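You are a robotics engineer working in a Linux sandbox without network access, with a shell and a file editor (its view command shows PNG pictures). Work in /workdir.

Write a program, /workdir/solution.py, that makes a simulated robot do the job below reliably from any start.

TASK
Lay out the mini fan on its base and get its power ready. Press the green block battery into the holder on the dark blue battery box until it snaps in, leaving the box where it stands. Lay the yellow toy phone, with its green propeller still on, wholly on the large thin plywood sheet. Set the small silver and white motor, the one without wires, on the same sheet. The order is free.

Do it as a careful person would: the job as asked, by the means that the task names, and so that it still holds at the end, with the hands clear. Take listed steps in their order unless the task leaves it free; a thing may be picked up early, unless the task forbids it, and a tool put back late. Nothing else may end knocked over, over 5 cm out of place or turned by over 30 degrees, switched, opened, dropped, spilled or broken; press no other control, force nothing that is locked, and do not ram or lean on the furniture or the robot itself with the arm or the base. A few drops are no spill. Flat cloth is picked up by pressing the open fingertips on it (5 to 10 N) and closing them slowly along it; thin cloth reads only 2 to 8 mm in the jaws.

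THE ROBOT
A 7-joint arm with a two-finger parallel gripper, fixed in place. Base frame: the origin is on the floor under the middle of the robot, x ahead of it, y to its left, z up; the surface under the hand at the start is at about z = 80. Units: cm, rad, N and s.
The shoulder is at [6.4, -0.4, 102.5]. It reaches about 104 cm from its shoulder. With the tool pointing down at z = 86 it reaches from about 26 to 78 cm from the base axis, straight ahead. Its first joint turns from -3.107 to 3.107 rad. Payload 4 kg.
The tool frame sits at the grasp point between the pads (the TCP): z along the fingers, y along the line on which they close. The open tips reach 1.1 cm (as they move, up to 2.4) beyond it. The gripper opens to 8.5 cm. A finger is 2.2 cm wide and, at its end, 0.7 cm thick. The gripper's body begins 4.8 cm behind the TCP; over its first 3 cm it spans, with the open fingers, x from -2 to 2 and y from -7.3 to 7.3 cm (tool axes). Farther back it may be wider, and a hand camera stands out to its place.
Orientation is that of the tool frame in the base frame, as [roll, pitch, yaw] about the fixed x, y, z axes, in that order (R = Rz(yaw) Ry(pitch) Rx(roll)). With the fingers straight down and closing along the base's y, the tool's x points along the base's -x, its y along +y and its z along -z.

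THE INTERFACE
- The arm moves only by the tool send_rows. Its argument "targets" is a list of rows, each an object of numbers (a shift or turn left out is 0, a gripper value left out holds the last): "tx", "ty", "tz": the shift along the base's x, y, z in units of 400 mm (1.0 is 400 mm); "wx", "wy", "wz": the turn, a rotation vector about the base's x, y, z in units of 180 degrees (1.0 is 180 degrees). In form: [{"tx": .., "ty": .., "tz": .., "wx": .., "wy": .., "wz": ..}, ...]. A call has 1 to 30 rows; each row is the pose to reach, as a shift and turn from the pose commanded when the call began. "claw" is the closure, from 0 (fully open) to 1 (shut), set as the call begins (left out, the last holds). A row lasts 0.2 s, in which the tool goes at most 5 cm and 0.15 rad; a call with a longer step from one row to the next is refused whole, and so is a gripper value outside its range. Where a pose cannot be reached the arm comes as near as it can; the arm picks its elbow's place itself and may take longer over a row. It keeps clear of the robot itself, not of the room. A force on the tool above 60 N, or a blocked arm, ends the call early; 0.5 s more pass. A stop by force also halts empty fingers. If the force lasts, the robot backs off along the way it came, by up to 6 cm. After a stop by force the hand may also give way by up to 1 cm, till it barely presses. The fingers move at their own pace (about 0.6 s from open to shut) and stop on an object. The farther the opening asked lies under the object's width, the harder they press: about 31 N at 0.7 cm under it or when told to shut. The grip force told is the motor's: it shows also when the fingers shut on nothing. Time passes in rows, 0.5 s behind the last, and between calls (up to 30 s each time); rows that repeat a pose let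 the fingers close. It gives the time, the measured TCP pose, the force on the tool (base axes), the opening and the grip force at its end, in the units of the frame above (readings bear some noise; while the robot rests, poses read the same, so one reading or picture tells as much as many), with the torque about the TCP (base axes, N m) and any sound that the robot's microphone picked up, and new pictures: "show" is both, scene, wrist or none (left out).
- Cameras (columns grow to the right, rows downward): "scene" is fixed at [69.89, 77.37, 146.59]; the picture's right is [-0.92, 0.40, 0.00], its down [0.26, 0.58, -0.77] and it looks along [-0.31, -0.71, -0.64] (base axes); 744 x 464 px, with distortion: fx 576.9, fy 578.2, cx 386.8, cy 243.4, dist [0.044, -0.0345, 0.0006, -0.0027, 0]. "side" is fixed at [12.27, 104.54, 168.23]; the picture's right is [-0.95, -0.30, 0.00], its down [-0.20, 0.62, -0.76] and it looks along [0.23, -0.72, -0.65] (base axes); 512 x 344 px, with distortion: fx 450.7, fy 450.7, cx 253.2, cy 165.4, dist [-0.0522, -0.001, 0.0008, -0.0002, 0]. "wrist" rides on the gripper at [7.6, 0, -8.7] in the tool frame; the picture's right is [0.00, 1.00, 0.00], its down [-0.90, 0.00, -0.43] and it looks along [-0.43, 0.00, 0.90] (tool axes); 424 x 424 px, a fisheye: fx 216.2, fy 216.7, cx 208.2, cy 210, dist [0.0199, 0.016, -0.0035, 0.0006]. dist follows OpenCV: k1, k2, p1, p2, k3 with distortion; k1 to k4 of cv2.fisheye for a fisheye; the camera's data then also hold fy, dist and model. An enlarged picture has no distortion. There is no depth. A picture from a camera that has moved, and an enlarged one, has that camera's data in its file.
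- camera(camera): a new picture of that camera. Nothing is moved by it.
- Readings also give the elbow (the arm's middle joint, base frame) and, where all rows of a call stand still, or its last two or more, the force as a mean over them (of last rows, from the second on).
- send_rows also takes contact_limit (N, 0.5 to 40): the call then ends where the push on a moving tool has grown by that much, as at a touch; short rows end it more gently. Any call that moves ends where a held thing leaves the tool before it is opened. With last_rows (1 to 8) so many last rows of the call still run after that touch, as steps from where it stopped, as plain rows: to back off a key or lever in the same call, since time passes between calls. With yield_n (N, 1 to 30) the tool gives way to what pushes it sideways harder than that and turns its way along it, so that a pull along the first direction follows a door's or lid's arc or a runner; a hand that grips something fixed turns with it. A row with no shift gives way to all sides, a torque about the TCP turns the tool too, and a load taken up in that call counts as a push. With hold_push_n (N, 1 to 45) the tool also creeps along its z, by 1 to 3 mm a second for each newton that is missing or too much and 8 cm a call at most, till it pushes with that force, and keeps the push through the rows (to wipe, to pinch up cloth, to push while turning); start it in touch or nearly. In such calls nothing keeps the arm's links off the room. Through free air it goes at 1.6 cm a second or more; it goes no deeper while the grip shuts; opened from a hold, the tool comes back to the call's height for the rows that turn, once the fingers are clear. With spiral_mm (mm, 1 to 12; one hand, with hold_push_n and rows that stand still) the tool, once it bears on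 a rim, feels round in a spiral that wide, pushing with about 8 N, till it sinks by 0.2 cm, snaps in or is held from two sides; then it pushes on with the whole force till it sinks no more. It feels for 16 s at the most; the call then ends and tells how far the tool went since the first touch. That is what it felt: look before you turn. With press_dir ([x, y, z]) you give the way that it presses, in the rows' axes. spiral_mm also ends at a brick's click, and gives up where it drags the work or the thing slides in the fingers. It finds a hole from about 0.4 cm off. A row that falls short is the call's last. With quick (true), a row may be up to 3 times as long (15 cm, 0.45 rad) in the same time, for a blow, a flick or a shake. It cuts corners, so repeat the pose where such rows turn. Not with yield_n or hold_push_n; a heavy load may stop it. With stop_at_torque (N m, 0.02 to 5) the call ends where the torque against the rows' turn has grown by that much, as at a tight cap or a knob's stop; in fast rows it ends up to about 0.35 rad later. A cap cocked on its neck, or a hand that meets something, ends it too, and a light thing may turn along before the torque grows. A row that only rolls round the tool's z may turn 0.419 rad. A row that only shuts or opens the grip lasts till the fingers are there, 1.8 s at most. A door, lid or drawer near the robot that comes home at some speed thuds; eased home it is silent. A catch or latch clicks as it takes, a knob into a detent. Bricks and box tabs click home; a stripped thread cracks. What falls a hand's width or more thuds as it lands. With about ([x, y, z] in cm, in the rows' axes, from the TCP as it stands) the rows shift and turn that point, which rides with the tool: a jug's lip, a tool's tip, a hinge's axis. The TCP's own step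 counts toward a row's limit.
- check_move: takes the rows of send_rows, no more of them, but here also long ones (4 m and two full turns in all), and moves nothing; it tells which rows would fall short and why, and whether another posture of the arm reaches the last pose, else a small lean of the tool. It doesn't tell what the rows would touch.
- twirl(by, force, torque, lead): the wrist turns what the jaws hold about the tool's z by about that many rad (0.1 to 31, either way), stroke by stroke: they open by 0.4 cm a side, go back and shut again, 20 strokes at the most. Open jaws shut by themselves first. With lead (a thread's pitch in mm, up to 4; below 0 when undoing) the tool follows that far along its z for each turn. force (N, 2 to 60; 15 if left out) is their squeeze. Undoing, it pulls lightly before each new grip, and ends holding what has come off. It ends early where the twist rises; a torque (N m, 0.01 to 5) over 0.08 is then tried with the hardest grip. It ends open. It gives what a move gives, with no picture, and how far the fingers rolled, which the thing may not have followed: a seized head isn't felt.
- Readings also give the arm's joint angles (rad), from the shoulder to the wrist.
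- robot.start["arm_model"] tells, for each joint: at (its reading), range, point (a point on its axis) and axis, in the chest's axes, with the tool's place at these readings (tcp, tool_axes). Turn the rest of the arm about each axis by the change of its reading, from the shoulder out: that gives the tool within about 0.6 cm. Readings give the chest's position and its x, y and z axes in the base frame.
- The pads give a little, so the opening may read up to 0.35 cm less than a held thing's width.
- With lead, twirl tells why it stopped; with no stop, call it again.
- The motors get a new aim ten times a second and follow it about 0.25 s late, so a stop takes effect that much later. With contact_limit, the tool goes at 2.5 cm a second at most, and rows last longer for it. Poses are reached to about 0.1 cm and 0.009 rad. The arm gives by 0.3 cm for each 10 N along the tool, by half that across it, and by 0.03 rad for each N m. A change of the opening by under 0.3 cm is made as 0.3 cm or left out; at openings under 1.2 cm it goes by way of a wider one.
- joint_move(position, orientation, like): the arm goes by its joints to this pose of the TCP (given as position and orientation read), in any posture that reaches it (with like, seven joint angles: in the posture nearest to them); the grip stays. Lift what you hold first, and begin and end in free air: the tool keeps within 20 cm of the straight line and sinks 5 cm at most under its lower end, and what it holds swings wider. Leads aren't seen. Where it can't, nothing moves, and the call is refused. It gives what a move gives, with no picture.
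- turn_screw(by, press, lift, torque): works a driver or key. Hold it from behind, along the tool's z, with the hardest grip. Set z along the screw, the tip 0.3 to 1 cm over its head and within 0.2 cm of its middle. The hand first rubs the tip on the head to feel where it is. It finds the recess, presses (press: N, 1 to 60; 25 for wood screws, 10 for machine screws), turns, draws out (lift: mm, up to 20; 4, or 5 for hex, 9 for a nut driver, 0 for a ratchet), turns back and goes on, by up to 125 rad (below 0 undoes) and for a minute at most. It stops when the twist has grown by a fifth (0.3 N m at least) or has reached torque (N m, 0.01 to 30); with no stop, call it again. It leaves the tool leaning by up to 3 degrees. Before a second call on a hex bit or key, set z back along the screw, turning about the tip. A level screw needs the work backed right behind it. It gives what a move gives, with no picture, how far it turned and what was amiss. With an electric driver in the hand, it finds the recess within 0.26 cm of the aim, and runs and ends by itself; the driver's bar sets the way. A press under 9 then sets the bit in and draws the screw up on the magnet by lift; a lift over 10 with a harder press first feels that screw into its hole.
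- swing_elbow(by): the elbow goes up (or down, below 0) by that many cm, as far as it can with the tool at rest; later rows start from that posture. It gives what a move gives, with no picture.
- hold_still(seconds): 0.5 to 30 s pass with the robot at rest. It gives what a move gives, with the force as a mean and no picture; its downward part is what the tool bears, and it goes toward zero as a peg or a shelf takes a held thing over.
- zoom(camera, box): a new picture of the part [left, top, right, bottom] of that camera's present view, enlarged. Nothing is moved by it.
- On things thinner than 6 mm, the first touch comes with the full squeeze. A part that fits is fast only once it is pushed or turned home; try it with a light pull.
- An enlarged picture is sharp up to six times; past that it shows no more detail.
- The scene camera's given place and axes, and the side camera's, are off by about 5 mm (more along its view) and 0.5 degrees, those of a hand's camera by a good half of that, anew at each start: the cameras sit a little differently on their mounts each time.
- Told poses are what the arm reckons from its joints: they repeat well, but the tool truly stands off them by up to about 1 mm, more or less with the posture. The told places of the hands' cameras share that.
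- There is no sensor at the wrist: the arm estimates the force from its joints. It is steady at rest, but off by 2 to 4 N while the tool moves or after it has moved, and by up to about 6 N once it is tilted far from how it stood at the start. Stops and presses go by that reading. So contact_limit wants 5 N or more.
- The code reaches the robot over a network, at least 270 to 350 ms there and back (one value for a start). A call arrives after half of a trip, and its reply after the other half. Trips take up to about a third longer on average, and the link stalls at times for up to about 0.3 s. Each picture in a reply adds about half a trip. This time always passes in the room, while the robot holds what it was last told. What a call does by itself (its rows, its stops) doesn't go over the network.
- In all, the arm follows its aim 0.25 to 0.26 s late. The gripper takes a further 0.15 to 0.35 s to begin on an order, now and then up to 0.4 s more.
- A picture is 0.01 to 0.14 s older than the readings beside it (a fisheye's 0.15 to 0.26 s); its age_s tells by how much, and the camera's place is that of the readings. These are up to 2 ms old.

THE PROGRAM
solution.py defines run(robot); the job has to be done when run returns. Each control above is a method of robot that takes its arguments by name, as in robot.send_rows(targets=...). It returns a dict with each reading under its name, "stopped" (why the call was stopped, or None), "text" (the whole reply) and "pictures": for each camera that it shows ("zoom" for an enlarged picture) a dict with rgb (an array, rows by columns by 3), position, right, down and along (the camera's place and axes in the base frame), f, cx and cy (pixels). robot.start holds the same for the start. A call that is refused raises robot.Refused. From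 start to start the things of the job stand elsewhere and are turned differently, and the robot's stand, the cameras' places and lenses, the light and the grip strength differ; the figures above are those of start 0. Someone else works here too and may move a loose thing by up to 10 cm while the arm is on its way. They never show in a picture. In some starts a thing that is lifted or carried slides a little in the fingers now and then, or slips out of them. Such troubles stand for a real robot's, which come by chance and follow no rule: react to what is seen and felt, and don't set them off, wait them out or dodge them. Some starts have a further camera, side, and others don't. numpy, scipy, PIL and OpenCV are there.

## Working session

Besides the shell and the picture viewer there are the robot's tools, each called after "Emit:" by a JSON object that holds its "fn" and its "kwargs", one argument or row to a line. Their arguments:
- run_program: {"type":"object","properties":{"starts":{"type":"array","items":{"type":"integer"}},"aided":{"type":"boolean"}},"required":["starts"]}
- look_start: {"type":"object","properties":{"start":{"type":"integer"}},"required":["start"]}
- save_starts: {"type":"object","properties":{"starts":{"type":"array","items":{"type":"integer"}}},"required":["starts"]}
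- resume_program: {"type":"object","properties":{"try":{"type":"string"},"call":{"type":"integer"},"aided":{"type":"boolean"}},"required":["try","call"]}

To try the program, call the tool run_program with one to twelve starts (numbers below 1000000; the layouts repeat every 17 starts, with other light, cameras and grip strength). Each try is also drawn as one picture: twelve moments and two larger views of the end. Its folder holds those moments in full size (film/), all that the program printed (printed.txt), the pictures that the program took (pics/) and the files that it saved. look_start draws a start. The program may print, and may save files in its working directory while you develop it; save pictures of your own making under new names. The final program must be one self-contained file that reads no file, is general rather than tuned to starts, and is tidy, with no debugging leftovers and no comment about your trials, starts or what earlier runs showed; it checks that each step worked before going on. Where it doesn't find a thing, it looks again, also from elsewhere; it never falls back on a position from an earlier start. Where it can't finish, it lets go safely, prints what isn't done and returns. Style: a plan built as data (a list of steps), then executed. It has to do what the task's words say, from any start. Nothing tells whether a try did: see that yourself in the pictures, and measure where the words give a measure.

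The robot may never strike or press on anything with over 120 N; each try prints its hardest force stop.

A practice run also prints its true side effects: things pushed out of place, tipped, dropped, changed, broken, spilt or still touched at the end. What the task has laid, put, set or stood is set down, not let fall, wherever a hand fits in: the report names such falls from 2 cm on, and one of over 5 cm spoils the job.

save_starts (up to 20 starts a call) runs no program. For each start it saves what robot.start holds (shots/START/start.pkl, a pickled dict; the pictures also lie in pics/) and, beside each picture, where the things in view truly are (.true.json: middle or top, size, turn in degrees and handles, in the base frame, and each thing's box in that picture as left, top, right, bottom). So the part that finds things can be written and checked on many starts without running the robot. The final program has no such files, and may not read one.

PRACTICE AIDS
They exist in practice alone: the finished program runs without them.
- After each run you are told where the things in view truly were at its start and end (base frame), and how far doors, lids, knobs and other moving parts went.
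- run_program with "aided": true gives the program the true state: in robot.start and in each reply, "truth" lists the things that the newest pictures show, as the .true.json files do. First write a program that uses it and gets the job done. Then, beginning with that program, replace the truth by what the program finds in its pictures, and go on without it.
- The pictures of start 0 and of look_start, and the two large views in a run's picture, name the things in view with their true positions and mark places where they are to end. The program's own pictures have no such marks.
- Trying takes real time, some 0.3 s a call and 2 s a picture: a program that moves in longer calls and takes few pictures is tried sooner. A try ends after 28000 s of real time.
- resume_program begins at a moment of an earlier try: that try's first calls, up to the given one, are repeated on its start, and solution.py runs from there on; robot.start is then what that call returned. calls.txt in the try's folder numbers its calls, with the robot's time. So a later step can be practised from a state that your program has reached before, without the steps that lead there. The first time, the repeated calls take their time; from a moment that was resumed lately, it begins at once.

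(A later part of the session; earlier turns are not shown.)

Emit:
{"fn": "run_program", "kwargs": {
  "starts": [10,1,2,5,7],
  "aided": true
}}

```text
start 10: the program ran to its end; ended at 121 s after 49 calls; force stops 0; side effects: none; picture: runs/015_start10/film.png
truly, at the start (base frame, cm): battery box middle [84.7, -8.0, 81.3], turned -176.0 degrees; toy phone bottle middle [61.8, 24.7, 81.0], turned 87.0 degrees; plywood sheet middle [45.5, 50.5, 80.3], turned 27.0 degrees; spare motor middle [47.0, 15.8, 80.8], turned -90.0 degrees
truly, at the end (base frame, cm): battery box middle [84.2, -8.0, 81.3], turned -176.0 degrees; toy phone bottle middle [61.8, 24.7, 81.0], turned 87.0 degrees; plywood sheet middle [45.5, 50.5, 80.3], turned 27.0 degrees; spare motor middle [47.0, 15.8, 80.8], turned -90.0 degrees; stalked bottle cap middle [62.1, 18.6, 81.0], turned 89.0 degrees; ringed propeller middle [61.9, 16.7, 81.6], turned -90.0 degrees; notched wooden stick middle [69.8, 24.9, 80.9], turned -90.0 degrees; wired motor middle [62.5, 2.7, 80.8], turned 90.0 degrees; bottle top middle [92.1, 24.4, 113.5], turned -90.0 degrees; bottle top middle [92.1, 20.4, 113.5], turned -90.0 degrees; ringed propeller middle [92.6, 22.4, 105.4], turned -90.0 degrees; blue motor lead middle [63.3, -0.6, 80.9]; push-on toy wheel middle [92.1, 13.7, 105.5], turned -90.0 degrees; push-on toy wheel middle [92.1, 9.7, 105.5], turned -90.0 degrees; middle second parts cabinet drawer middle [96.5, 22.4, 114.7], slid to 0.0 (shut 0.0, open 12.5); bottom second parts cabinet drawer middle [96.5, 22.4, 107.0], slid to 0.0 (shut 0.0, open 12.5)
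truly, parts that move: middle second parts cabinet drawer slides from 0 (shut) to 125 (open) mm: 0 at the start, 0 to 0 on the way, 0 at the end; battery box switch slides from 0 (shut) to 8 (open) mm: -0 at the start, -0 to -0 on the way, -0 at the end; bottom right parts cabinet drawer slides from 0 (shut) to 125 (open) mm: 0 at the start, 0 to 0 on the way, 0 at the end; middle right parts cabinet drawer slides from 0 (shut) to 125 (open) mm: 0 at the start, 0 to 0 on the way, 0 at the end; red push-in terminal turns from 0 (shut) to 90 (open) degrees: 0 at the start, 0 to 0 on the way, 0 at the end; black push-in terminal turns from 0 (shut) to 90 (open) degrees: 0 at the start, 0 to 0 on the way, 0 at the end; white spare motor shaft turns from 0 (shut) to 360 (open) degrees: -0 at the start, -0 to -0 on the way, -0 at the end; bottom second parts cabinet drawer slides from 0 (shut) to 125 (open) mm: 0 at the start, 0 to 0 on the way, 0 at the end

start 1: the program ran to its end; ended at 116 s after 48 calls; force stops 0; side effects: none; picture: runs/015_start1/film.png
truly, at the start (base frame, cm): battery box middle [69.6, 1.3, 81.3], turned 147.0 degrees; toy phone bottle middle [51.8, 29.7, 81.0], turned 87.0 degrees; plywood sheet middle [31.1, 52.1, 80.3], turned -140.0 degrees; spare motor middle [37.0, 20.8, 80.8], turned -90.0 degrees; rechargeable block battery middle [39.0, 8.0, 82.4], turned -90.0 degrees
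truly, at the end (base frame, cm): battery box middle [69.2, 1.1, 81.3], turned 145.0 degrees; toy phone bottle middle [51.8, 29.7, 81.0], turned 87.0 degrees; plywood sheet middle [31.1, 52.1, 80.3], turned -140.0 degrees; spare motor middle [37.0, 20.8, 80.8], turned -90.0 degrees; bottle top middle [82.2, 25.3, 113.5], turned -90.0 degrees; ringed propeller middle [51.9, 21.6, 81.6], turned -90.0 degrees; bottle top middle [82.2, 29.3, 113.5], turned -90.0 degrees; stalked bottle cap middle [52.1, 23.6, 81.0], turned 89.0 degrees; ringed propeller middle [82.7, 27.3, 105.4], turned -90.0 degrees; push-on toy wheel middle [82.2, 14.6, 105.5], turned -90.0 degrees; notched wooden stick middle [59.8, 29.9, 80.9], turned -90.0 degrees; bottle top middle [86.2, 29.3, 113.5], turned -90.0 degrees; steel axle middle [85.7, 16.8, 113.0], turned -92.0 degrees; middle second parts cabinet drawer middle [86.5, 27.3, 114.7], slid to 0.0 (shut 0.0, open 12.5); small push-on pulley middle [81.9, 8.1, 105.5], turned -90.0 degrees; bottom second parts cabinet drawer middle [86.5, 27.3, 107.0], slid to 0.0 (shut 0.0, open 12.5)
truly, parts that move: battery box switch slides from 0 (shut) to 8 (open) mm: -0 at the start, -0 to -0 on the way, -0 at the end; middle right parts cabinet drawer slides from 0 (shut) to 125 (open) mm: 0 at the start, 0 to 0 on the way, 0 at the end; middle second parts cabinet drawer slides from 0 (shut) to 125 (open) mm: 0 at the start, 0 to 0 on the way, 0 at the end; bottom second parts cabinet drawer slides from 0 (shut) to 125 (open) mm: 0 at the start, 0 to 0 on the way, 0 at the end; middle third parts cabinet drawer slides from 0 (shut) to 125 (open) mm: 0 at the start, 0 to 0 on the way, 0 at the end; red push-in terminal turns from 0 (shut) to 90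 (open) degrees: -0 at the start, -0 to -0 on the way, 0 at the end; black push-in terminal turns from 0 (shut) to 90 (open) degrees: 0 at the start, 0 to 0 on the way, 0 at the end; bottom third parts cabinet drawer slides from 0 (shut) to 125 (open) mm: 0 at the start, 0 to 0 on the way, 0 at the end

start 2: the program ran to its end; ended at 86 s after 48 calls; force stops 0; side effects: none; picture: runs/015_start2/film.png
truly, at the start (base frame, cm): battery box middle [64.4, 1.7, 81.3], turned -8.0 degrees; toy phone bottle middle [56.8, 29.7, 81.0], turned 87.0 degrees; plywood sheet middle [42.7, 45.6, 80.3], turned 97.0 degrees; spare motor middle [42.0, 20.8, 80.8], turned -90.0 degrees; wood offcut middle [53.0, -14.0, 80.5], turned -75.0 degrees; rechargeable block battery middle [44.0, 8.0, 82.4], turned -90.0 degrees; wood offcut middle [51.5, -23.0, 80.5], turned -35.0 degrees; sawn pine block middle [60.0, -8.5, 81.0], turned 5.0 degrees; white motor lead middle [56.4, 4.7, 80.9]; blue motor lead middle [58.3, 4.4, 80.9]; battery box switch middle [64.2, 0.5, 83.0], slid to -0.0 (shut 0.0, open 0.8); black push-in terminal middle [63.1, -1.2, 80.9], turned to 0.0 degrees (shut 0.0, open 90.0); wired motor middle [57.5, 7.7, 80.8], turned 90.0 degrees; red push-in terminal middle [64.9, -1.5, 80.9], turned to 0.0 degrees (shut 0.0, open 90.0); wood offcut middle [62.5, -22.0, 80.4], turned 5.0 degrees; sanding block middle [56.0, -33.0, 81.5], turned -10.0 degrees
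truly, at the end (base frame, cm): battery box middle [64.4, 1.7, 81.3], turned -9.0 degrees; toy phone bottle middle [56.8, 29.7, 81.0], turned 87.0 degrees; plywood sheet middle [42.7, 45.6, 80.3], turned 97.0 degrees; spare motor middle [42.0, 20.8, 80.8], turned -90.0 degrees; ringed propeller middle [56.9, 21.6, 81.6], turned -90.0 degrees; stalked bottle cap middle [57.1, 23.6, 81.0], turned 89.0 degrees; notched wooden stick middle [64.8, 29.9, 80.9], turned -90.0 degrees; bottle top middle [87.2, 25.3, 113.5], turned -90.0 degrees; bottle top middle [87.2, 29.3, 113.5], turned -90.0 degrees; wired motor middle [57.5, 7.7, 80.8], turned 90.0 degrees; ringed propeller middle [87.7, 27.3, 105.4], turned -90.0 degrees; push-on toy wheel middle [87.2, 18.6, 105.5], turned -90.0 degrees; push-on toy wheel middle [87.2, 14.6, 105.5], turned -90.0 degrees; white motor lead middle [56.4, 4.7, 80.9]; blue motor lead middle [58.3, 4.4, 80.9]; rechargeable block battery middle [64.6, 2.8, 83.8], turned 172.0 degrees
truly, parts that move: battery box switch slides from 0 (shut) to 8 (open) mm: -0 at the start, -0 to -0 on the way, 0 at the end; black push-in terminal turns from 0 (shut) to 90 (open) degrees: 0 at the start, 0 to 0 on the way, 0 at the end; red push-in terminal turns from 0 (shut) to 90 (open) degrees: 0 at the start, 0 to 0 on the way, 0 at the end; wired motor shaft turns from 0 (shut) to 360 (open) degrees: 0 at the start, 0 to 0 on the way, 0 at the end

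start 5: the program ran to its end; ended at 143 s after 73 calls; force stops 0; side effects: none; picture: runs/015_start5/film.png
truly, at the start (base frame, cm): battery box middle [69.8, 6.8, 81.3], turned 89.0 degrees; toy phone bottle middle [51.8, 34.7, 81.0], turned 87.0 degrees; plywood sheet middle [26.2, 52.3, 80.3], turned -23.0 degrees; spare motor middle [37.0, 25.8, 80.8], turned -90.0 degrees; sawn pine block middle [55.0, -3.5, 81.0], turned 5.0 degrees; rechargeable block battery middle [39.0, 13.0, 82.4], turned -90.0 degrees; wood offcut middle [48.0, -9.0, 80.5], turned -75.0 degrees; wired motor middle [52.5, 12.7, 80.8], turned 90.0 degrees; wood offcut middle [46.5, -18.0, 80.5], turned -35.0 degrees; wood offcut middle [57.5, -17.0, 80.4], turned 5.0 degrees; rechargeable block battery middle [67.3, -4.5, 80.8], turned -78.0 degrees; aa battery middle [83.7, 8.3, 113.6], turned 0.0 degrees; rechargeable block battery middle [66.9, -9.8, 80.8], turned -98.0 degrees; aa battery middle [83.7, 10.8, 113.6], turned 0.0 degrees; aa battery middle [83.7, 13.3, 113.6], turned 0.0 degrees; ringed propeller middle [51.9, 26.6, 81.6], turned -90.0 degrees
truly, at the end (base frame, cm): battery box middle [69.6, 6.7, 81.3], turned 89.0 degrees; toy phone bottle middle [51.8, 34.7, 81.0], turned 87.0 degrees; plywood sheet middle [26.2, 52.3, 80.3], turned -23.0 degrees; spare motor middle [37.0, 25.8, 80.8], turned -90.0 degrees; ringed propeller middle [51.9, 26.6, 81.6], turned -90.0 degrees; bottle top middle [82.2, 30.3, 113.5], turned -90.0 degrees; push-on toy wheel middle [82.2, 23.6, 105.5], turned -90.0 degrees; push-on toy wheel middle [82.2, 19.6, 105.5], turned -90.0 degrees; stalked bottle cap middle [52.1, 28.6, 81.0], turned 89.0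 degrees; bottle top middle [82.2, 34.3, 113.5], turned -90.0 degrees; ringed propeller middle [82.7, 32.3, 105.4], turned -90.0 degrees; small push-on pulley middle [81.9, 13.1, 105.5], turned -90.0 degrees; wired motor middle [52.5, 12.7, 80.8], turned 90.0 degrees; aa battery middle [83.7, 13.3, 113.6], turned 0.0 degrees; notched wooden stick middle [59.8, 34.9, 80.9], turned -90.0 degrees; bottle top middle [86.2, 30.3, 113.5], turned -90.0 degrees
truly, parts that move: battery box switch slides from 0 (shut) to 8 (open) mm: -0 at the start, -0 to -0 on the way, -0 at the end; bottom right parts cabinet drawer slides from 0 (shut) to 125 (open) mm: 0 at the start, 0 to 0 on the way, 0 at the end; red push-in terminal turns from 0 (shut) to 90 (open) degrees: -0 at the start, -0 to -0 on the way, 0 at the end; black push-in terminal turns from 0 (shut) to 90 (open) degrees: -0 at the start, -0 to -0 on the way, 0 at the end
Setback in 'press the battery into the holder until it snaps in': the battery sits askew in the fingers

start 7: the program ran to its end; ended at 98 s after 45 calls; force stops 0; side effects: none; picture: runs/015_start7/film.png
truly, at the start (base frame, cm): battery box middle [70.6, 8.1, 81.3], turned -95.0 degrees; toy phone bottle middle [56.8, 34.7, 81.0], turned 87.0 degrees; plywood sheet middle [33.7, 62.5, 80.3], turned 154.0 degrees; spare motor middle [42.0, 25.8, 80.8], turned -90.0 degrees; rechargeable block battery middle [44.0, 13.0, 82.4], turned -90.0 degrees; wood offcut middle [53.0, -9.0, 80.5], turned -75.0 degrees; sawn pine block middle [60.0, -3.5, 81.0], turned 5.0 degrees; wired motor middle [57.5, 12.7, 80.8], turned 90.0 degrees; wood offcut middle [51.5, -18.0, 80.5], turned -35.0 degrees; wood offcut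 middle [62.5, -17.0, 80.4], turned 5.0 degrees; rechargeable block battery middle [72.3, -4.5, 80.8], turned -78.0 degrees; ringed propeller middle [56.9, 26.6, 81.6], turned -90.0 degrees; rechargeable block battery middle [71.9, -9.8, 80.8], turned -98.0 degrees; sanding block middle [56.0, -28.0, 81.5], turned -10.0 degrees; stalked bottle cap middle [57.1, 28.6, 81.0], turned 89.0 degrees; pliers middle [70.3, -26.3, 80.8], turned -75.0 degrees
truly, at the end (base frame, cm): battery box middle [70.5, 8.2, 81.3], turned -95.0 degrees; toy phone bottle middle [56.8, 34.7, 81.0], turned 87.0 degrees; plywood sheet middle [33.7, 62.5, 80.3], turned 154.0 degrees; spare motor middle [42.0, 25.8, 80.8], turned -90.0 degrees; ringed propeller middle [56.9, 26.6, 81.6], turned -90.0 degrees; stalked bottle cap middle [57.1, 28.6, 81.0], turned 89.0 degrees; wired motor middle [57.5, 12.7, 80.8], turned 90.0 degrees; bottle top middle [87.2, 30.3, 113.5], turned -90.0 degrees; notched wooden stick middle [64.8, 34.9, 80.9], turned -90.0 degrees; push-on toy wheel middle [87.2, 23.6, 105.5], turned -90.0 degrees; push-on toy wheel middle [87.2, 19.6, 105.5], turned -90.0 degrees; bottle top middle [87.2, 34.3, 113.5], turned -90.0 degrees; ringed propeller middle [87.7, 32.3, 105.4], turned -90.0 degrees; small push-on pulley middle [86.9, 13.1, 105.5], turned -90.0 degrees; rechargeable block battery middle [71.7, 8.1, 83.8], turned -95.0 degrees; aa battery middle [88.7, 13.3, 113.6], turned 0.0 degrees
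truly, parts that move: red push-in terminal turns from 0 (shut) to 90 (open) degrees: 0 at the start, 0 to 0 on the way, 0 at the end; black push-in terminal turns from 0 (shut) to 90 (open) degrees: 0 at the start, 0 to 0 on the way, 0 at the end; battery box switch slides from 0 (shut) to 8 (open) mm: -0 at the start, -0 to -0 on the way, 0 at the end
```

```bash
cd /workdir && for d in runs/015*; do echo "== $d"; awk -F'[][ ]+' '$2>=33' $d/log.txt | grep -v 'fit battery\|goal' | cut -c1-380; done
```

```text
== runs/015_start1
[ 37  78] held 0.98 [0.02, 0.02, 0.06] err [0.05, 0.03] yaw 0.6 tilt 0 dz -0.04
[ 38  80] OFFSET [0.01, 0.43, 0.0]
[ 40  84]   felt 1.36 z 87.24 F [-1.0, 1.0, 1.0] stop
[ 41 102] SPIRAL [68.31, -0.36, 86.79] time_s: 102.0 position: [68.31, -0.36, 86.79] orientation: [3.142, 0.367, -2.142] wrist_force: [0.1, -3.5, 9.3] mean force: [-0.19, 1.04, 7.81] torque: [0.07, -0.2, 0.03] gripper_width: 2.6 gripper_force: 39.8 joint angles: [-0.262, 0.81, -0.169, 1.306, -0.271, 0.901, -1.833] elbow: [35.19, -8.39, 131.6] joints allow a turn abou
[ 42 104]    rows 8 [68.31, -0.36, 86.29] F [-2.0, -3.0, 18.0] w 2.6 snap 
[ 42 104]   felt 0.69 z 86.29 F [-2.0, -3.0, 18.0] 
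[ 42 104] pushed True -0.09
[ 48 115] end; real 110
== runs/015_start10
[ 37  79] held 0.96 [-0.12, -0.05, 0.16] err [-0.06, -0.09] yaw 0.1 tilt 1 dz -0.27
[ 38  82] OFFSET [0.26, 0.19, 0.0]
[ 40  87]   felt 1.17 z 87.35 F [1.0, 2.0, 1.0] stop
[ 41 104] SPIRAL [83.38, -9.37, 86.85] time_s: 104.2 position: [83.38, -9.37, 86.85] orientation: [-3.138, -0.546, 0.073] wrist_force: [0.4, -2.2, 9.0] mean force: [-0.47, 0.81, 7.94] torque: [-0.01, -0.1, -0.13] gripper_width: 1.67 gripper_force: 32.9 joint angles: [-0.499, 1.094, -0.836, 1.061, 0.888, 0.735, -0.241] elbow: [38.29, -18.5, 122.2] joints allow a turn 
[ 42 106]    rows 7 [83.44, -9.36, 86.37] F [-2.0, -0.0, 14.0] w 1.67 snap 
[ 42 106]   felt 0.47 z 86.37 F [-2.0, -0.0, 14.0] 
[ 42 106] pushed True -0.31
[ 49 121] end; real 114
== runs/015_start2
[ 37  62] held 0.99 [-0.0, 0.04, -0.0] err [-0.03, -0.06] yaw -0.2 tilt 0 dz 0.01
[ 38  64] OFFSET [-0.32, 0.07, 0.0]
[ 40  69]   felt 1.42 z 87.0 F [0.0, 1.0, -2.0] stop
[ 41  73]    rows 10 [64.53, 2.82, 86.54] F [1.0, 0.0, 1.0] w 2.59  stopped in row 10: it sank and bears again, or is held from two sides; the commanded pose is now the measured 
[ 41  73] SPIRAL [64.53, 2.82, 86.54] time_s: 72.9 position: [64.53, 2.82, 86.54] orientation: [-3.136, -0.002, -1.714] wrist_force: [1.2, 0.2, 1.2] mean force: [0.28, 0.42, 5.75] torque: [0.06, 0.16, 0.11] gripper_width: 2.59 gripper_force: 38.6 joint angles: [-0.042, 0.817, -0.176, 1.225, 0.148, 1.107, -1.861] elbow: [36.6, -1.78, 131.4] joints allow a turn about 
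[ 42  76]    rows 9 [64.54, 2.82, 86.06] F [-4.0, -1.0, 12.0] w 2.59 snap 
[ 42  76]   felt 0.76 z 86.06 F [-4.0, -1.0, 12.0] 
[ 42  76] pushed True -0.02
[ 48  86] end; real 90
== runs/015_start5
[ 37  74] held 0.43 [-1.84, 3.24, 10.94] err [-0.06, -3.09] yaw 0.4 tilt 1 dz -11.22
[ 37  74] !! Setback in 'press the battery into the holder until it snaps in': the battery sits askew in the fingers
[ 40  83]   felt 0.89 z 84.91 F [-0.0, -0.0, 2.0] stop
[ 47  94] in holder False
[ 56 108]   felt 0.01 z 84.85 F [-0.0, 0.0, 1.0] 
[ 57 109] PICKED block battery [38.71, 13.1, 84.88] head -3.13 lean -0.18 w 2.58 F 35.0
[ 58 109] held 0.99 [-0.02, -0.08, -0.0] err [-0.12, 0.08] yaw 0.5 tilt 0 dz -0.06
[ 63 116] held 0.98 [-0.02, 0.08, 0.13] err [-0.11, 0.17] yaw 0.2 tilt 0 dz -0.25
[ 64 118] OFFSET [-0.44, -0.04, 0.0]
[ 66 122]   felt 1.23 z 87.12 F [-0.0, -0.0, 1.0] stop
[ 67 129]    rows 10 [68.14, 6.86, 86.66] F [-1.0, -1.0, 3.0] w 2.58  stopped in row 10: it sank and bears again, or is held from two sides; the commanded pose is now the measured 
[ 67 129] SPIRAL [68.14, 6.86, 86.66] time_s: 129.1 position: [68.14, 6.86, 86.66] orientation: [3.138, -0.184, -0.007] wrist_force: [-1.4, -1.3, 2.9] mean force: [-0.97, 0.22, 8.31] torque: [0.24, -0.13, 0.03] gripper_width: 2.58 gripper_force: 35.7 joint angles: [-0.152, 0.848, -0.538, 1.29, 0.538, 0.956, -0.483] elbow: [36.88, -5.3, 130.5] joints allow a turn abo
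[ 68 132]    rows 8 [68.18, 6.86, 86.22] F [-3.0, -2.0, 11.0] w 2.58 snap 
[ 68 132]   felt 0.61 z 86.22 F [-3.0, -2.0, 11.0] 
[ 68 132] pushed True -0.17
[ 73 143] end; real 131
== runs/015_start7
[ 37  77] held 0.98 [-0.02, 0.03, 0.12] err [-0.11, -0.04] yaw 0.3 tilt 0 dz -0.03
[ 38  79] OFFSET [0.19, -0.13, 0.0]
[ 40  84]   felt 1.29 z 87.26 F [1.0, -1.0, 3.0] stop
[ 41  88]    rows 10 [71.44, 8.06, 86.35] F [0.0, -2.0, 3.0] w 2.59 snap stopped in row 10: it sank and bears again, or is held from two sides; the commanded pose is now the measured 
[ 41  88] SPIRAL [71.44, 8.06, 86.35] time_s: 88.4 position: [71.44, 8.06, 86.35] orientation: [-3.138, -0.173, -0.082] wrist_force: [0.1, -1.8, 3.0] mean force: [-0.21, -0.75, 8.05] torque: [0.34, -0.07, 0.14] gripper_width: 2.59 gripper_force: 35.1 joint angles: [-0.108, 0.937, -0.557, 1.112, 0.565, 1.061, -0.545] elbow: [39.5, -4.19, 127.61] joints allow a turn a
[ 41  88] pushed True -0.12
[ 45  98] end; real 93
```

```bash
cd /workdir && wc -l src/*.py && cat build.sh && cat src/a_head.py src/b_view.py src/c_find.py
```

```text
  110 src/a_head.py
  107 src/b_view.py
  119 src/c_find.py
  126 src/d_battery.py
   57 src/e_calib.py
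  220 src/f_arm.py
  137 src/g_bench.py
  175 src/h_hand.py
  264 src/i_job.py
 1315 total
#!/bin/sh
# build.sh [dev [verbose [test [seed]]]]
cd /workdir
cat src/*.py > solution.py
if [ "$1" = dev ]; then printf '\nVERBOSE = %s\nSAVE = True\nTEST = "%s"\nSEED = %s\n' "${2:-False}" "$3" "${4:-0}" >> solution.py; cat dev/hook.py >> solution.py; fi
python -m py_compile solution.py && wc -l solution.py
"""Snap the block battery into its box and lay the toy phone and the spare motor on the sheet.

Lengths are in cm, angles in rad, forces in N. Everything is found with the hand's camera.
"""

import itertools
import math
from contextlib import suppress
from dataclasses import dataclass, replace
from functools import cached_property, partial
from typing import Callable

import cv2
import numpy as np
from scipy.optimize import least_squares
from scipy.spatial.transform import Rotation

UP = np.array([0.0, 0.0, 1.0])
FINGERS_DOWN = np.diag([-1.0, 1.0, -1.0])
FULL_OPENING = 8.5
TIP = 2.4  # how far the nearly shut fingertips reach beyond the TCP
FINGER_HALF_WIDTH = 1.1


class Setback(Exception):
    """Something did not go as planned; the step has to begin again with a fresh look."""


# --------------------------------------------------------------------------- geometry

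def wrap(angle):
    return (angle + math.pi) % math.tau - math.pi


def about_z(angle):
    cos, sin = math.cos(angle), math.sin(angle)
    return np.array([[cos, -sin, 0.0], [sin, cos, 0.0], [0.0, 0.0, 1.0]])


def about_y(angle):
    cos, sin = math.cos(angle), math.sin(angle)
    return np.array([[cos, 0.0, sin], [0.0, 1.0, 0.0], [-sin, 0.0, cos]])


def unit(vectors):
    return vectors / np.linalg.norm(vectors, axis=-1, keepdims=True)


def ramp(value, low, high):
    return np.clip((value - low) / (high - low), 0.0, 1.0)


def grid(half, cell):
    """A level square of points round the origin; x runs along the columns, y along the rows."""
    steps = np.arange(-math.ceil(half / cell), math.ceil(half / cell) + 1) * cell
    x, y = np.meshgrid(steps, steps)
    return np.stack([x, y, np.zeros_like(x)], axis=-1)


@dataclass(frozen=True, eq=False)
class Frame:
    """A place and an orientation; the columns of axes are the frame's own x, y and z."""
    origin: np.ndarray
    axes: np.ndarray

    @classmethod
    def level(cls, origin, yaw=0.0):
        return cls(np.array(origin, float), about_z(yaw))

    @classmethod
    def tool(cls, origin, heading, lean=0.0):
        """Fingers down, the camera behind them, their tips leaning by lean toward heading."""
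        return cls(np.array(origin, float), about_z(heading) @ about_y(-lean) @ FINGERS_DOWN)

    @property
    def yaw(self):
        """The turn about the vertical, read from the y axis; for the tool it is the heading."""
        return math.atan2(-self.axes[0, 1], self.axes[1, 1])

    @property
    def lean(self):
        fingers = about_z(-self.yaw) @ self.axes[:, 2]
        return math.atan2(fingers[0], -fingers[2])

    def __matmul__(self, other):
        return Frame(self.outward(other.origin), self.axes @ other.axes)

    def inverse(self):
        return Frame(-self.origin @ self.axes, self.axes.T)

    def outward(self, points):
        return self.origin + np.asarray(points) @ self.axes.T

    def inward(self, points):
        return (np.asarray(points) - self.origin) @ self.axes

    def moved(self, shift):
        return replace(self, origin=self.origin + shift)

    def toward(self, other, share):
        turn = Rotation.from_matrix(other.axes @ self.axes.T).as_rotvec()
        return Frame(self.origin + share * (other.origin - self.origin),
                     Rotation.from_rotvec(share * turn).as_matrix() @ self.axes)

    def distance(self, other):
        return float(np.linalg.norm(self.origin - other.origin))

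    def angle(self, other):
        return float(Rotation.from_matrix(self.axes @ other.axes.T).magnitude())


# --------------------------------------------------------------------------- pictures

MAT_TONE = np.array([0.6, 1.0, 0.52], np.float32)  # the green mat under white light


@dataclass(frozen=True, eq=False)
class View:
    """A picture of the hand's camera, with the camera's place and the gripper's state."""
    picture: dict
    tool: Frame
    opening: float
    mount: np.ndarray  # the camera's shift and turn from its told place, in its own axes

    @cached_property
    def camera(self):
        told = np.array([self.picture[axis] for axis in ("right", "down", "along")], float).T
        return Frame(np.array(self.picture["position"], float), told) @ Frame(
            self.mount[:3], Rotation.from_rotvec(self.mount[3:]).as_matrix())

    @cached_property
    def lens(self):
        picture = self.picture
        return (np.array([picture["f"], picture.get("fy", picture["f"])]),
                np.array([picture["cx"], picture["cy"]]))

    def project(self, points):
        focal, middle = self.lens
        local = self.camera.inward(points)
        side, depth = local[..., :2], local[..., 2:]
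        if self.picture.get("model") != "fisheye":
            return middle + focal * side / np.maximum(depth, 1e-3)
        radius = np.linalg.norm(side, axis=-1, keepdims=True) + 1e-9
        angle = np.arctan2(radius, depth)
        bent = angle * np.polyval([*self.picture["dist"][::-1], 1.0], angle ** 2)
        return middle + focal * side / radius * bent

    def rays(self, pixels):
        """The lines of sight of pixels of an enlarged picture."""
        focal, middle = self.lens
        side = (pixels - middle) / focal
        return np.concatenate([side, np.ones_like(side[..., :1])], -1) @ self.camera.axes.T

    def on_level(self, pixels, height):
        eye, rays = self.camera.origin, self.rays(pixels)
        return eye + rays * (height - eye[2]) / rays[..., 2:]

    def sample(self, image, points):
        pixels = self.project(points).astype(np.float32)
        return cv2.remap(image, pixels[..., 0], pixels[..., 1], cv2.INTER_LINEAR)

    def shows(self, points):
        """Which points lie in the picture and not behind the gripper."""
        pixels, size = self.project(points), np.array(self.picture["rgb"].shape[1::-1])
        shown = np.all((pixels > 1) & (pixels < size - 2), axis=-1)
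        if self.picture.get("model") == "fisheye":
            shown &= np.linalg.norm(pixels - self.lens[1], axis=-1) < 1.06 * self.lens[0][0]
        eye = self.tool.inward(self.camera.origin)
        sight = self.tool.inward(points) - eye
        tip = TIP + 0.25 - 1.3 * (self.opening / FULL_OPENING) ** 3
        shown &= np.arctan2(-sight[..., 0], sight[..., 2]) < 1.0  # farther over, the palm is in the way
        for face in (FINGER_HALF_WIDTH + 0.2, -FINGER_HALF_WIDTH - 0.2):
            share = (face - eye[0]) / np.minimum(sight[..., 0], -1e-6)
            aside = np.abs(eye[1] + share * sight[..., 1]) - self.opening / 2
            back = tip - (eye[2] + share * sight[..., 2])
            inner, outer = -0.25 - 0.5 * ramp(back, 3.0, 6.0), 1.3 + 6.0 * ramp(back, 1.0, 6.0)
            shown &= (share > 1) | (back < 0) | (aside < inner) | (aside > outer)
        return shown

    @cached_property
    def tone(self):
        """The colours, balanced and scaled so that the mat has MAT_TONE."""
        smooth = cv2.GaussianBlur(self.picture["rgb"].astype(np.float32), (0, 0), 0.7)
        red, green, blue = np.moveaxis(smooth, -1, 0)
        felt = (green > 1.15 * np.maximum(red, blue)) & (red > 0.8 * blue) & (green > 30)
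        felt_colour = np.median(smooth[felt], axis=0) if felt.mean() > 0.02 else 125 * MAT_TONE
        return smooth * (MAT_TONE / felt_colour).astype(np.float32)

    @cached_property
    def tints(self):
        """For each named colour, how well each pixel matches it, from 0 to 1."""
        red, green, blue = np.moveaxis(self.tone, -1, 0)
        high, low = self.tone.max(-1), self.tone.min(-1)
        scale = green + 0.08
        warmth = (red - blue) / (red + 0.08)
        glare, washed_out, _ = np.moveaxis(ramp(self.picture["rgb"].astype(np.float32), 195, 230), -1, 0)
        green_excess, blue_excess = (green - red) / scale, (blue - red) / scale
        teal = (ramp(blue_excess + 0.6 * green_excess, 0.25, 0.31) * ramp(green_excess, 0.2, 0.3)
                * ramp((green - blue) / scale, -0.12, -0.02) * ramp(green, 0.12, 0.2))
        mat = ramp((green - np.maximum(red, blue)) / scale, 0.1, 0.24) * (1 - teal) * (1 - glare)
        grey = ramp((high - low) / (high + 0.08), 0.31, 0.2) * (1 - mat)
        tan = ramp(warmth, 0.16, 0.26) * ramp(red, 0.7, 1.0)
        return {
            "mat": mat,
            "teal": teal,
            "teal or glint": np.maximum(teal, (1 - mat) * ramp(green, 0.85, 1.0) * ramp(green_excess, 0.0, 0.04)),
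            "amber": ramp(warmth, 0.56, 0.66) * ramp(red / scale, 0.9, 1.05) * ramp(red, 0.4, 0.7),
            "yellow": (ramp((green - blue) / scale + 0.04 * washed_out, 0.38, 0.46)
                       * np.maximum(ramp(red / scale, 0.85, 0.95) * ramp(red, 0.7, 1.1), glare)
                       * ramp(green / (red + 0.08), 0.35, 0.48)),
            "pink": ramp(blue / scale, 0.78, 0.92) * ramp(red / scale, 1.03, 1.15),
            "wood": np.maximum(tan, glare) * (1 - mat),
            "metal": grey * ramp(high, 0.22, 0.36),
            "steel": grey * ramp(high, 0.22, 0.36) * ramp(low, 1.5, 1.1),
            "white": grey * ramp(low, 0.8, 1.15),
            "navy": ramp(green, 0.95, 0.7) * ramp(blue / (high + 0.01), 0.62, 0.78) * (1 - teal),
        }


# --------------------------------------------------------------------------- finding by outline

@dataclass(frozen=True)
class Patch:
    """A rectangle of a thing's top view, or a rim round it, that should or shouldn't have a tint."""
    tint: str
    weight: float
    length: float
    width: float
    x: float = 0.0
    y: float = 0.0
    rim: float = 0.0

    def cover(self, points, cell):
        along = np.abs(points[..., 0] - self.x) - self.length / 2
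        across = np.abs(points[..., 1] - self.y) - self.width / 2

        def within(margin):
            return ramp(margin - along, -cell / 2, cell / 2) * ramp(margin - across, -cell / 2, cell / 2)

        inside = within(self.rim) - within(0.0) if self.rim else within(0.0)
        return inside / inside.sum()


@dataclass(frozen=True)
class Thing:
    """What a thing looks like from above. Its frame lies over the middle of its body."""
    name: str
    size: tuple  # of the body, along its x, y and z
    span: tuple  # x from, x to and half the width of the whole thing
    level: float  # how high its frame lies over what it rests on
    cell: float  # the detail needed to make it out
    sure: float  # the score that it reaches in a close picture
    patches: tuple
    turns: int = 24

    @property
    def radius(self):
        return math.hypot(max(map(abs, self.span[:2])), self.span[2])

    @property
    def corners(self):
        rear, front, side = self.span
        return np.array([[x, y, 0.0] for x in (rear, front) for y in (-side, side)])


def printed(*words):
    """Patches for white words on a dark ground, each given as (length, height, x, y)."""
    return tuple(Patch("white", sign / len(words), *word, rim=rim)
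                 for word in words for sign, rim in ((1.0, 0.0), (-1.0, 0.2)))


SHEET = Thing("plywood sheet", (20.0, 15.0, 0.6), (-10.0, 10.0, 7.5), 0.6, 0.6, 0.6, (
    Patch("wood", 0.5, 20.0, 15.0), Patch("mat", -0.5, 20.0, 15.0),
    Patch("wood", -0.5, 20.0, 15.0, rim=2.0), Patch("mat", 0.5, 20.0, 15.0, rim=2.0)))
PHONE = Thing("toy phone", (8.3, 3.4, 2.1), (-4.3, 11.0, 2.3), 1.05, 0.35, 0.5, (
    Patch("yellow", 0.65, 8.3, 3.4), Patch("yellow", -0.5, 8.3, 3.4, rim=0.9),
    Patch("pink", 0.15, 1.3, 1.7, x=5.3), Patch("teal", 0.3, 3.6, 3.6, x=8.6)))
MOTOR = Thing("spare motor", (2.7, 2.0, 1.6), (-1.5, 2.3, 1.0), 0.8, 0.2, 0.6, (
    Patch("metal", 0.7, 2.6, 1.9), Patch("metal", -0.7, 2.8, 2.1, rim=0.7),
    Patch("white", 0.25, 0.55, 1.7, x=-1.0), Patch("metal", 0.15, 0.7, 0.2, x=1.9),
    Patch("amber", -9.0, 4.6, 4.6), Patch("metal", -1.2, 4.8, 3.5, rim=1.0)))
MOTOR_ON_SHEET = replace(MOTOR, patches=(
    Patch("metal", 0.4, 2.6, 1.9), Patch("wood", -0.4, 1.9, 1.9, x=0.35), Patch("wood", 0.4, 2.8, 2.1, rim=0.7),
    Patch("steel", -0.4, 2.8, 2.1, rim=0.7), Patch("white", 0.2, 0.55, 1.7, x=-1.0)))
BOX = Thing("battery box", (6.6, 5.7, 2.6), (-3.3, 3.3, 2.85), 2.6, 0.4, 0.3, (
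    Patch("navy", 0.8, 6.6, 5.7), Patch("navy", -0.6, 7.6, 6.7, rim=1.5),
    Patch("mat", 0.3, 7.6, 6.7, rim=1.5)))
BOX_PRINT = replace(BOX, cell=0.1, turns=72, patches=printed(
    (1.2, 0.45, -1.76, -0.31), (1.32, 0.45, 1.64, -0.31), (1.3, 0.39, -2.25, -2.23),
    (1.39, 0.33, 2.185, -2.215), (0.86, 0.24, -1.01, -2.04)))
BATTERY = Thing("block battery", (2.62, 1.71, 4.5), (-2.0, 2.0, 2.0), 2.0, 0.25, 0.6, (
    Patch("teal", 1.0, 2.4, 1.7), Patch("pink", -12.0, 9.0, 9.0),
    Patch("teal", -1.0, 8.0, 4.6, rim=1.0)))


def match(thing, view, centre, half, cell, yaws):
    """How well the thing fits at each point round centre, and at which of the yaws it does so."""
    reach = max(math.hypot(abs(patch.x) + patch.length / 2 + patch.rim,
                           abs(patch.y) + patch.width / 2 + patch.rim) for patch in thing.patches)
    margin = math.ceil(reach / cell)
    points = centre + grid(half + margin * cell, cell)
    shown = view.shows(points)
    seen = {tint: view.sample(view.tints[tint], points) * shown
            for tint in {patch.tint for patch in thing.patches}}
    stencil = grid((margin - 0.5) * cell, cell)
    inner = np.s_[margin:-margin, margin:-margin]
    scores = []
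    for yaw in yaws:
        turned = stencil @ about_z(yaw)
        kernels = dict.fromkeys(seen, 0.0)
        for patch in thing.patches:
            kernels[patch.tint] = kernels[patch.tint] + patch.weight * patch.cover(turned, cell)
        scores.append(sum(cv2.filter2D(seen[tint], -1, kernels[tint])[inner] for tint in seen))
    return points[inner], np.max(scores, axis=0), np.asarray(yaws)[np.argmax(scores, axis=0)]


def sightings(thing, view, centre, half, count=1):
    """The best few (score, frame) of the thing within half of centre, at the height of centre."""
    all_round = np.linspace(0.0, math.tau, thing.turns, endpoint=False)
    points, scores, yaws = match(thing, view, centre, half, thing.cell, all_round)
    found = []
    for _ in range(count):
        best = np.unravel_index(scores.argmax(), scores.shape)
        found.append((float(scores[best]), Frame.level(points[best], yaws[best])))
        scores[np.linalg.norm(points - points[best], axis=-1) < 1.5 * thing.radius] = -1.0
    return found


def outline_fit(thing, view, centre, half):
    """The score and the exact frame of a flat-lying thing near centre."""
    (_, rough), = sightings(thing, view, centre, half)
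    points, scores, yaws = match(thing, view, rough.origin, 3 * thing.cell, thing.cell / 4,
                                 rough.yaw + np.linspace(-1.0, 1.0, 21) * math.tau / thing.turns)
    weights = np.maximum(scores - scores.max() + 0.02, 0.0)
    return float(scores.max()), Frame.level(
        np.tensordot(weights, points, 2) / weights.sum(), np.average(yaws, weights=weights))
```

```bash
cd /workdir && cat src/d_battery.py src/e_calib.py
```

```text
# --------------------------------------------------------------------------- the battery's shape

BATTERY_ROUNDING = 0.2
TERMINAL_LENGTH = 0.33  # the terminals stand out from the body's -z face
LARGE_PRINT = (0.45, 1.35)  # where along z the boldest lines of the label run
BATTERY_FOOT = BATTERY.size[2] / 2 + TERMINAL_LENGTH
BATTERY_CORNERS = np.array(list(itertools.product((-1, 1), repeat=3))) * (
    np.array(BATTERY.size) / 2 - BATTERY_ROUNDING)
UPRIGHT, ON_FACE, ON_EDGE = np.eye(3), np.roll(np.eye(3), 1, axis=0), about_y(math.pi / 2)
PROPPED = about_y(0.6) @ ON_FACE
COMPASS = np.array([about_z(angle)[:2, 0] for angle in np.linspace(0.0, math.tau, 60, endpoint=False)])


def teal_corners(eye):
    """The corners that bound the teal outline, seen from a point; the terminals' face is black."""
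    facing = unit(eye - BATTERY_CORNERS) * np.sign(BATTERY_CORNERS)
    black = (BATTERY_CORNERS[:, 2] < 0) & (facing[:, 2] > 0) & (facing[:, :2].max(axis=1) < 0.12)
    return BATTERY_CORNERS[~black]


class Silhouette:
    """The shape of a tint nearest to a point, described by how far it extends in some directions."""

    def __init__(self, view, near, tint="teal", directions=COMPASS):
        self.view, self.directions = view, directions
        self.pixel = float(view.camera.inward(near)[2] / view.lens[0][0])

        def brush(radius):
            return cv2.getStructuringElement(cv2.MORPH_ELLIPSE, (int(radius / self.pixel) * 2 + 1,) * 2)

        def outlines(mask):
            return cv2.findContours(mask, cv2.RETR_EXTERNAL, cv2.CHAIN_APPROX_SIMPLE)[0]

        solid = cv2.morphologyEx((view.tints[tint] > 0.5).astype(np.uint8), cv2.MORPH_CLOSE, brush(0.1))
        cv2.drawContours(solid, outlines(solid), -1, 1, cv2.FILLED)
        shapes = [shape for shape in outlines(cv2.morphologyEx(solid, cv2.MORPH_OPEN, brush(0.2)))
                  if cv2.contourArea(shape) * self.pixel ** 2 > 2.0]
        spot = tuple(view.project(near).tolist())
        nearest = max(shapes, key=lambda shape: cv2.pointPolygonTest(shape, spot, True), default=None)
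        self.rim = None if nearest is None else nearest[:, 0]

    def misfit(self, battery, floor):
        """How far the battery's outline at this frame lies from the shape, where it is above floor."""
        corners = battery.outward(teal_corners(battery.inward(self.view.camera.origin)))
        radius = BATTERY_ROUNDING * self.view.lens[0][0] / self.view.camera.inward(corners)[:, 2:]
        expected = self.view.project(corners) @ self.directions.T + radius
        found = (self.rim @ self.directions.T).max(axis=0) + 0.5
        return (expected.max(axis=0) - found) * self.pixel * (corners[expected.argmax(axis=0), 2] > floor)

    def fit(self, frame_of, guess, doubt=math.inf, floor=-math.inf):
        """The score and frame for the values that match best; doubt is how far they may stray."""
        if self.rim is None:
            return 0.0, frame_of(guess)

        def residuals(values):
            return np.r_[self.misfit(frame_of(values), floor) / 0.04, (values - guess) / doubt]

        battery = frame_of(least_squares(residuals, guess, loss="soft_l1", max_nfev=30).x)
        return 1.0 - 3.0 * float(np.abs(self.misfit(battery, floor)).mean()), battery


def resting(stance, ground, place):
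    """The battery's frame in a stance on the ground, at a place given as x, y and yaw."""
    height = BATTERY_FOOT if stance is UPRIGHT else np.abs(stance[2]) @ BATTERY.size / 2
    return Frame(np.r_[place[:2], ground + height], about_z(place[2]) @ stance)


def leaning(ground, values):
    """As resting, for a battery propped on something: three more values lift and tilt it."""
    battery = resting(PROPPED, ground, values)
    tilt = Rotation.from_rotvec([*values[4:], 0.0]).as_matrix()
    return Frame(battery.origin + values[3] * UP, tilt @ battery.axes)


def is_upright(battery):
    return battery.axes[2, 2] > 0.95


def right_way_round(view, battery):
    """The fallen battery's frame, turned if need be so that its terminals are at its -z end.

    Its large print lies in the other half, and just past the other end there is nothing but mat.
    """
    eye = unit(battery.inward(view.camera.origin))
    _, face, end = np.sign(eye) * BATTERY.size / 2
    strip = grid(0.1, 0.02)[..., [0, 2, 1]] * [9.5, 0.0, 1.0]

    def plain(y, z):
        return view.sample(view.tints["teal"] + view.tints["mat"], battery.outward(strip + [0.0, y, z])).mean()

    by_print = ramp(abs(eye[1]), 0.15, 0.3) * sum(plain(face, -z) - plain(face, z) for z in LARGE_PRINT)
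    by_end = np.sign(end) * (plain(0.0, 1.07 * end) - 0.7)
    return battery if by_print + by_end > 0 else replace(battery, axes=battery.axes @ about_y(math.pi))


def loose_battery_fit(view, near, ground):
    """The score and frame of the battery as it stands, lies or leans on something."""
    shapes = [Silhouette(view, near, tint) for tint in ("teal", "teal or glint")]
    guesses = [(shape, view.on_level((shape.rim.min(axis=0) + shape.rim.max(axis=0)) / 2, ground + 1.6)[:2])
               for shape in shapes if shape.rim is not None]
    fits = [(0.0, Frame.level(near))] + [
        shape.fit(partial(resting, stance, ground), np.r_[spot, yaw])
        for shape, spot in guesses for stance in (UPRIGHT, ON_FACE, ON_EDGE) for yaw in np.arange(8) * math.pi / 4]
    if max(score for score, _ in fits) < 0.85:
        for (shape, spot), yaw in itertools.product(guesses, range(6)):
            score, battery = shape.fit(partial(leaning, ground), np.r_[spot, yaw, 0.0, 0.0, 0.0],
                                       np.array([math.inf] * 3 + [0.15, 0.2, 0.2]))
            if 0.17 < abs(battery.axes[2, 2]) < 0.95:
                fits.append((score - 0.12, battery))
    score, battery = max(fits, key=lambda fit: fit[0])
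    return score, battery if is_upright(battery) else right_way_round(view, battery)


def held_battery_fit(view, hold, doubt):
    """The score and the battery's frame in the tool's, from the edge of its foot.

    The rest of its outline is no guide, as the pads mirror it. doubt is how far it may have
    shifted ahead, aside and up.
    """
    battery = view.tool @ hold
    shape = Silhouette(view, battery.origin, directions=COMPASS[COMPASS[:, 1] < -0.4])
    score, battery = shape.fit(
        lambda shift: battery.moved(about_z(view.tool.yaw) @ shift), np.zeros(3), np.array(doubt))
    return score, view.tool.inverse() @ battery


# --------------------------------------------------------------------------- calibration on the felt

FELT_CELL = 0.05


def felt_grain(view, points):
    green = cv2.GaussianBlur(view.picture["rgb"][..., 1].astype(np.float32), (0, 0), 0.7)
    flat = view.sample(green, points)
    shade = cv2.GaussianBlur(flat, (0, 0), 6.0)
    return (cv2.GaussianBlur(flat, (0, 0), 1.0) - shade) / (shade + 5.0)


def parabola_peak(before, best, after):
    return 0.5 * (before - after) / (before - 2 * best + after)


def felt_matches(first, second, centre, patch=16, stray=26):
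    """The pixels at which two views show the same specks of the felt, as two arrays."""
    points = centre + grid(6.0, FELT_CELL)
    known, other = felt_grain(first, points), felt_grain(second, points)
    wide = patch + stray
    pairs = []
    for row, column in itertools.product(range(wide, len(points) - wide, 14), repeat=2):
        scores = cv2.matchTemplate(
            other[row - wide:row + wide + 1, column - wide:column + wide + 1],
            known[row - patch:row + patch + 1, column - patch:column + patch + 1], cv2.TM_CCOEFF_NORMED)
        y, x = np.unravel_index(scores.argmax(), scores.shape)
        if scores[y, x] > 0.55 and 0 < min(x, y) and max(x, y) < 2 * stray:
            shift = [x - stray + parabola_peak(*scores[y, x - 1:x + 2]),
                     y - stray + parabola_peak(*scores[y - 1:y + 2, x]), 0.0]
            point = points[row, column]
            pairs.append((first.project(point), second.project(point + FELT_CELL * np.array(shift))))
    return np.reshape(pairs, (-1, 2, 2)).transpose(1, 0, 2)


def calibration(views, centre):
    """The camera's mount and the table's height at which all views of the felt agree."""
    matches = [felt_matches(views[0], view, centre) for view in views[1:]]
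    if sum(len(pixels) > 15 for pixels, _ in matches) < len(matches) - 1:
        raise Setback("the views of the felt do not match")

    def residuals(values):
        mount, table, wobbles = values[:6], centre[2] + values[6], values[7:].reshape(-1, 3)

        def on_table(index, pixels):
            wobble = wobbles[index]
            return (replace(views[index], mount=mount).on_level(pixels, table - wobble[2]) + wobble)[:, :2]

        gaps = [on_table(0, first) - on_table(index, second)
                for index, (first, second) in enumerate(matches, 1)]
        return np.r_[np.concatenate(gaps).ravel() / 0.03, wobbles.ravel() / 0.03,
                     mount[:3] / 0.3, mount[3:] / 0.006, values[6] / 0.3]

    values = least_squares(residuals, np.zeros(7 + 3 * len(views)), loss="soft_l1", x_scale="jac").x
    return values[:6], centre[2] + values[6]
```

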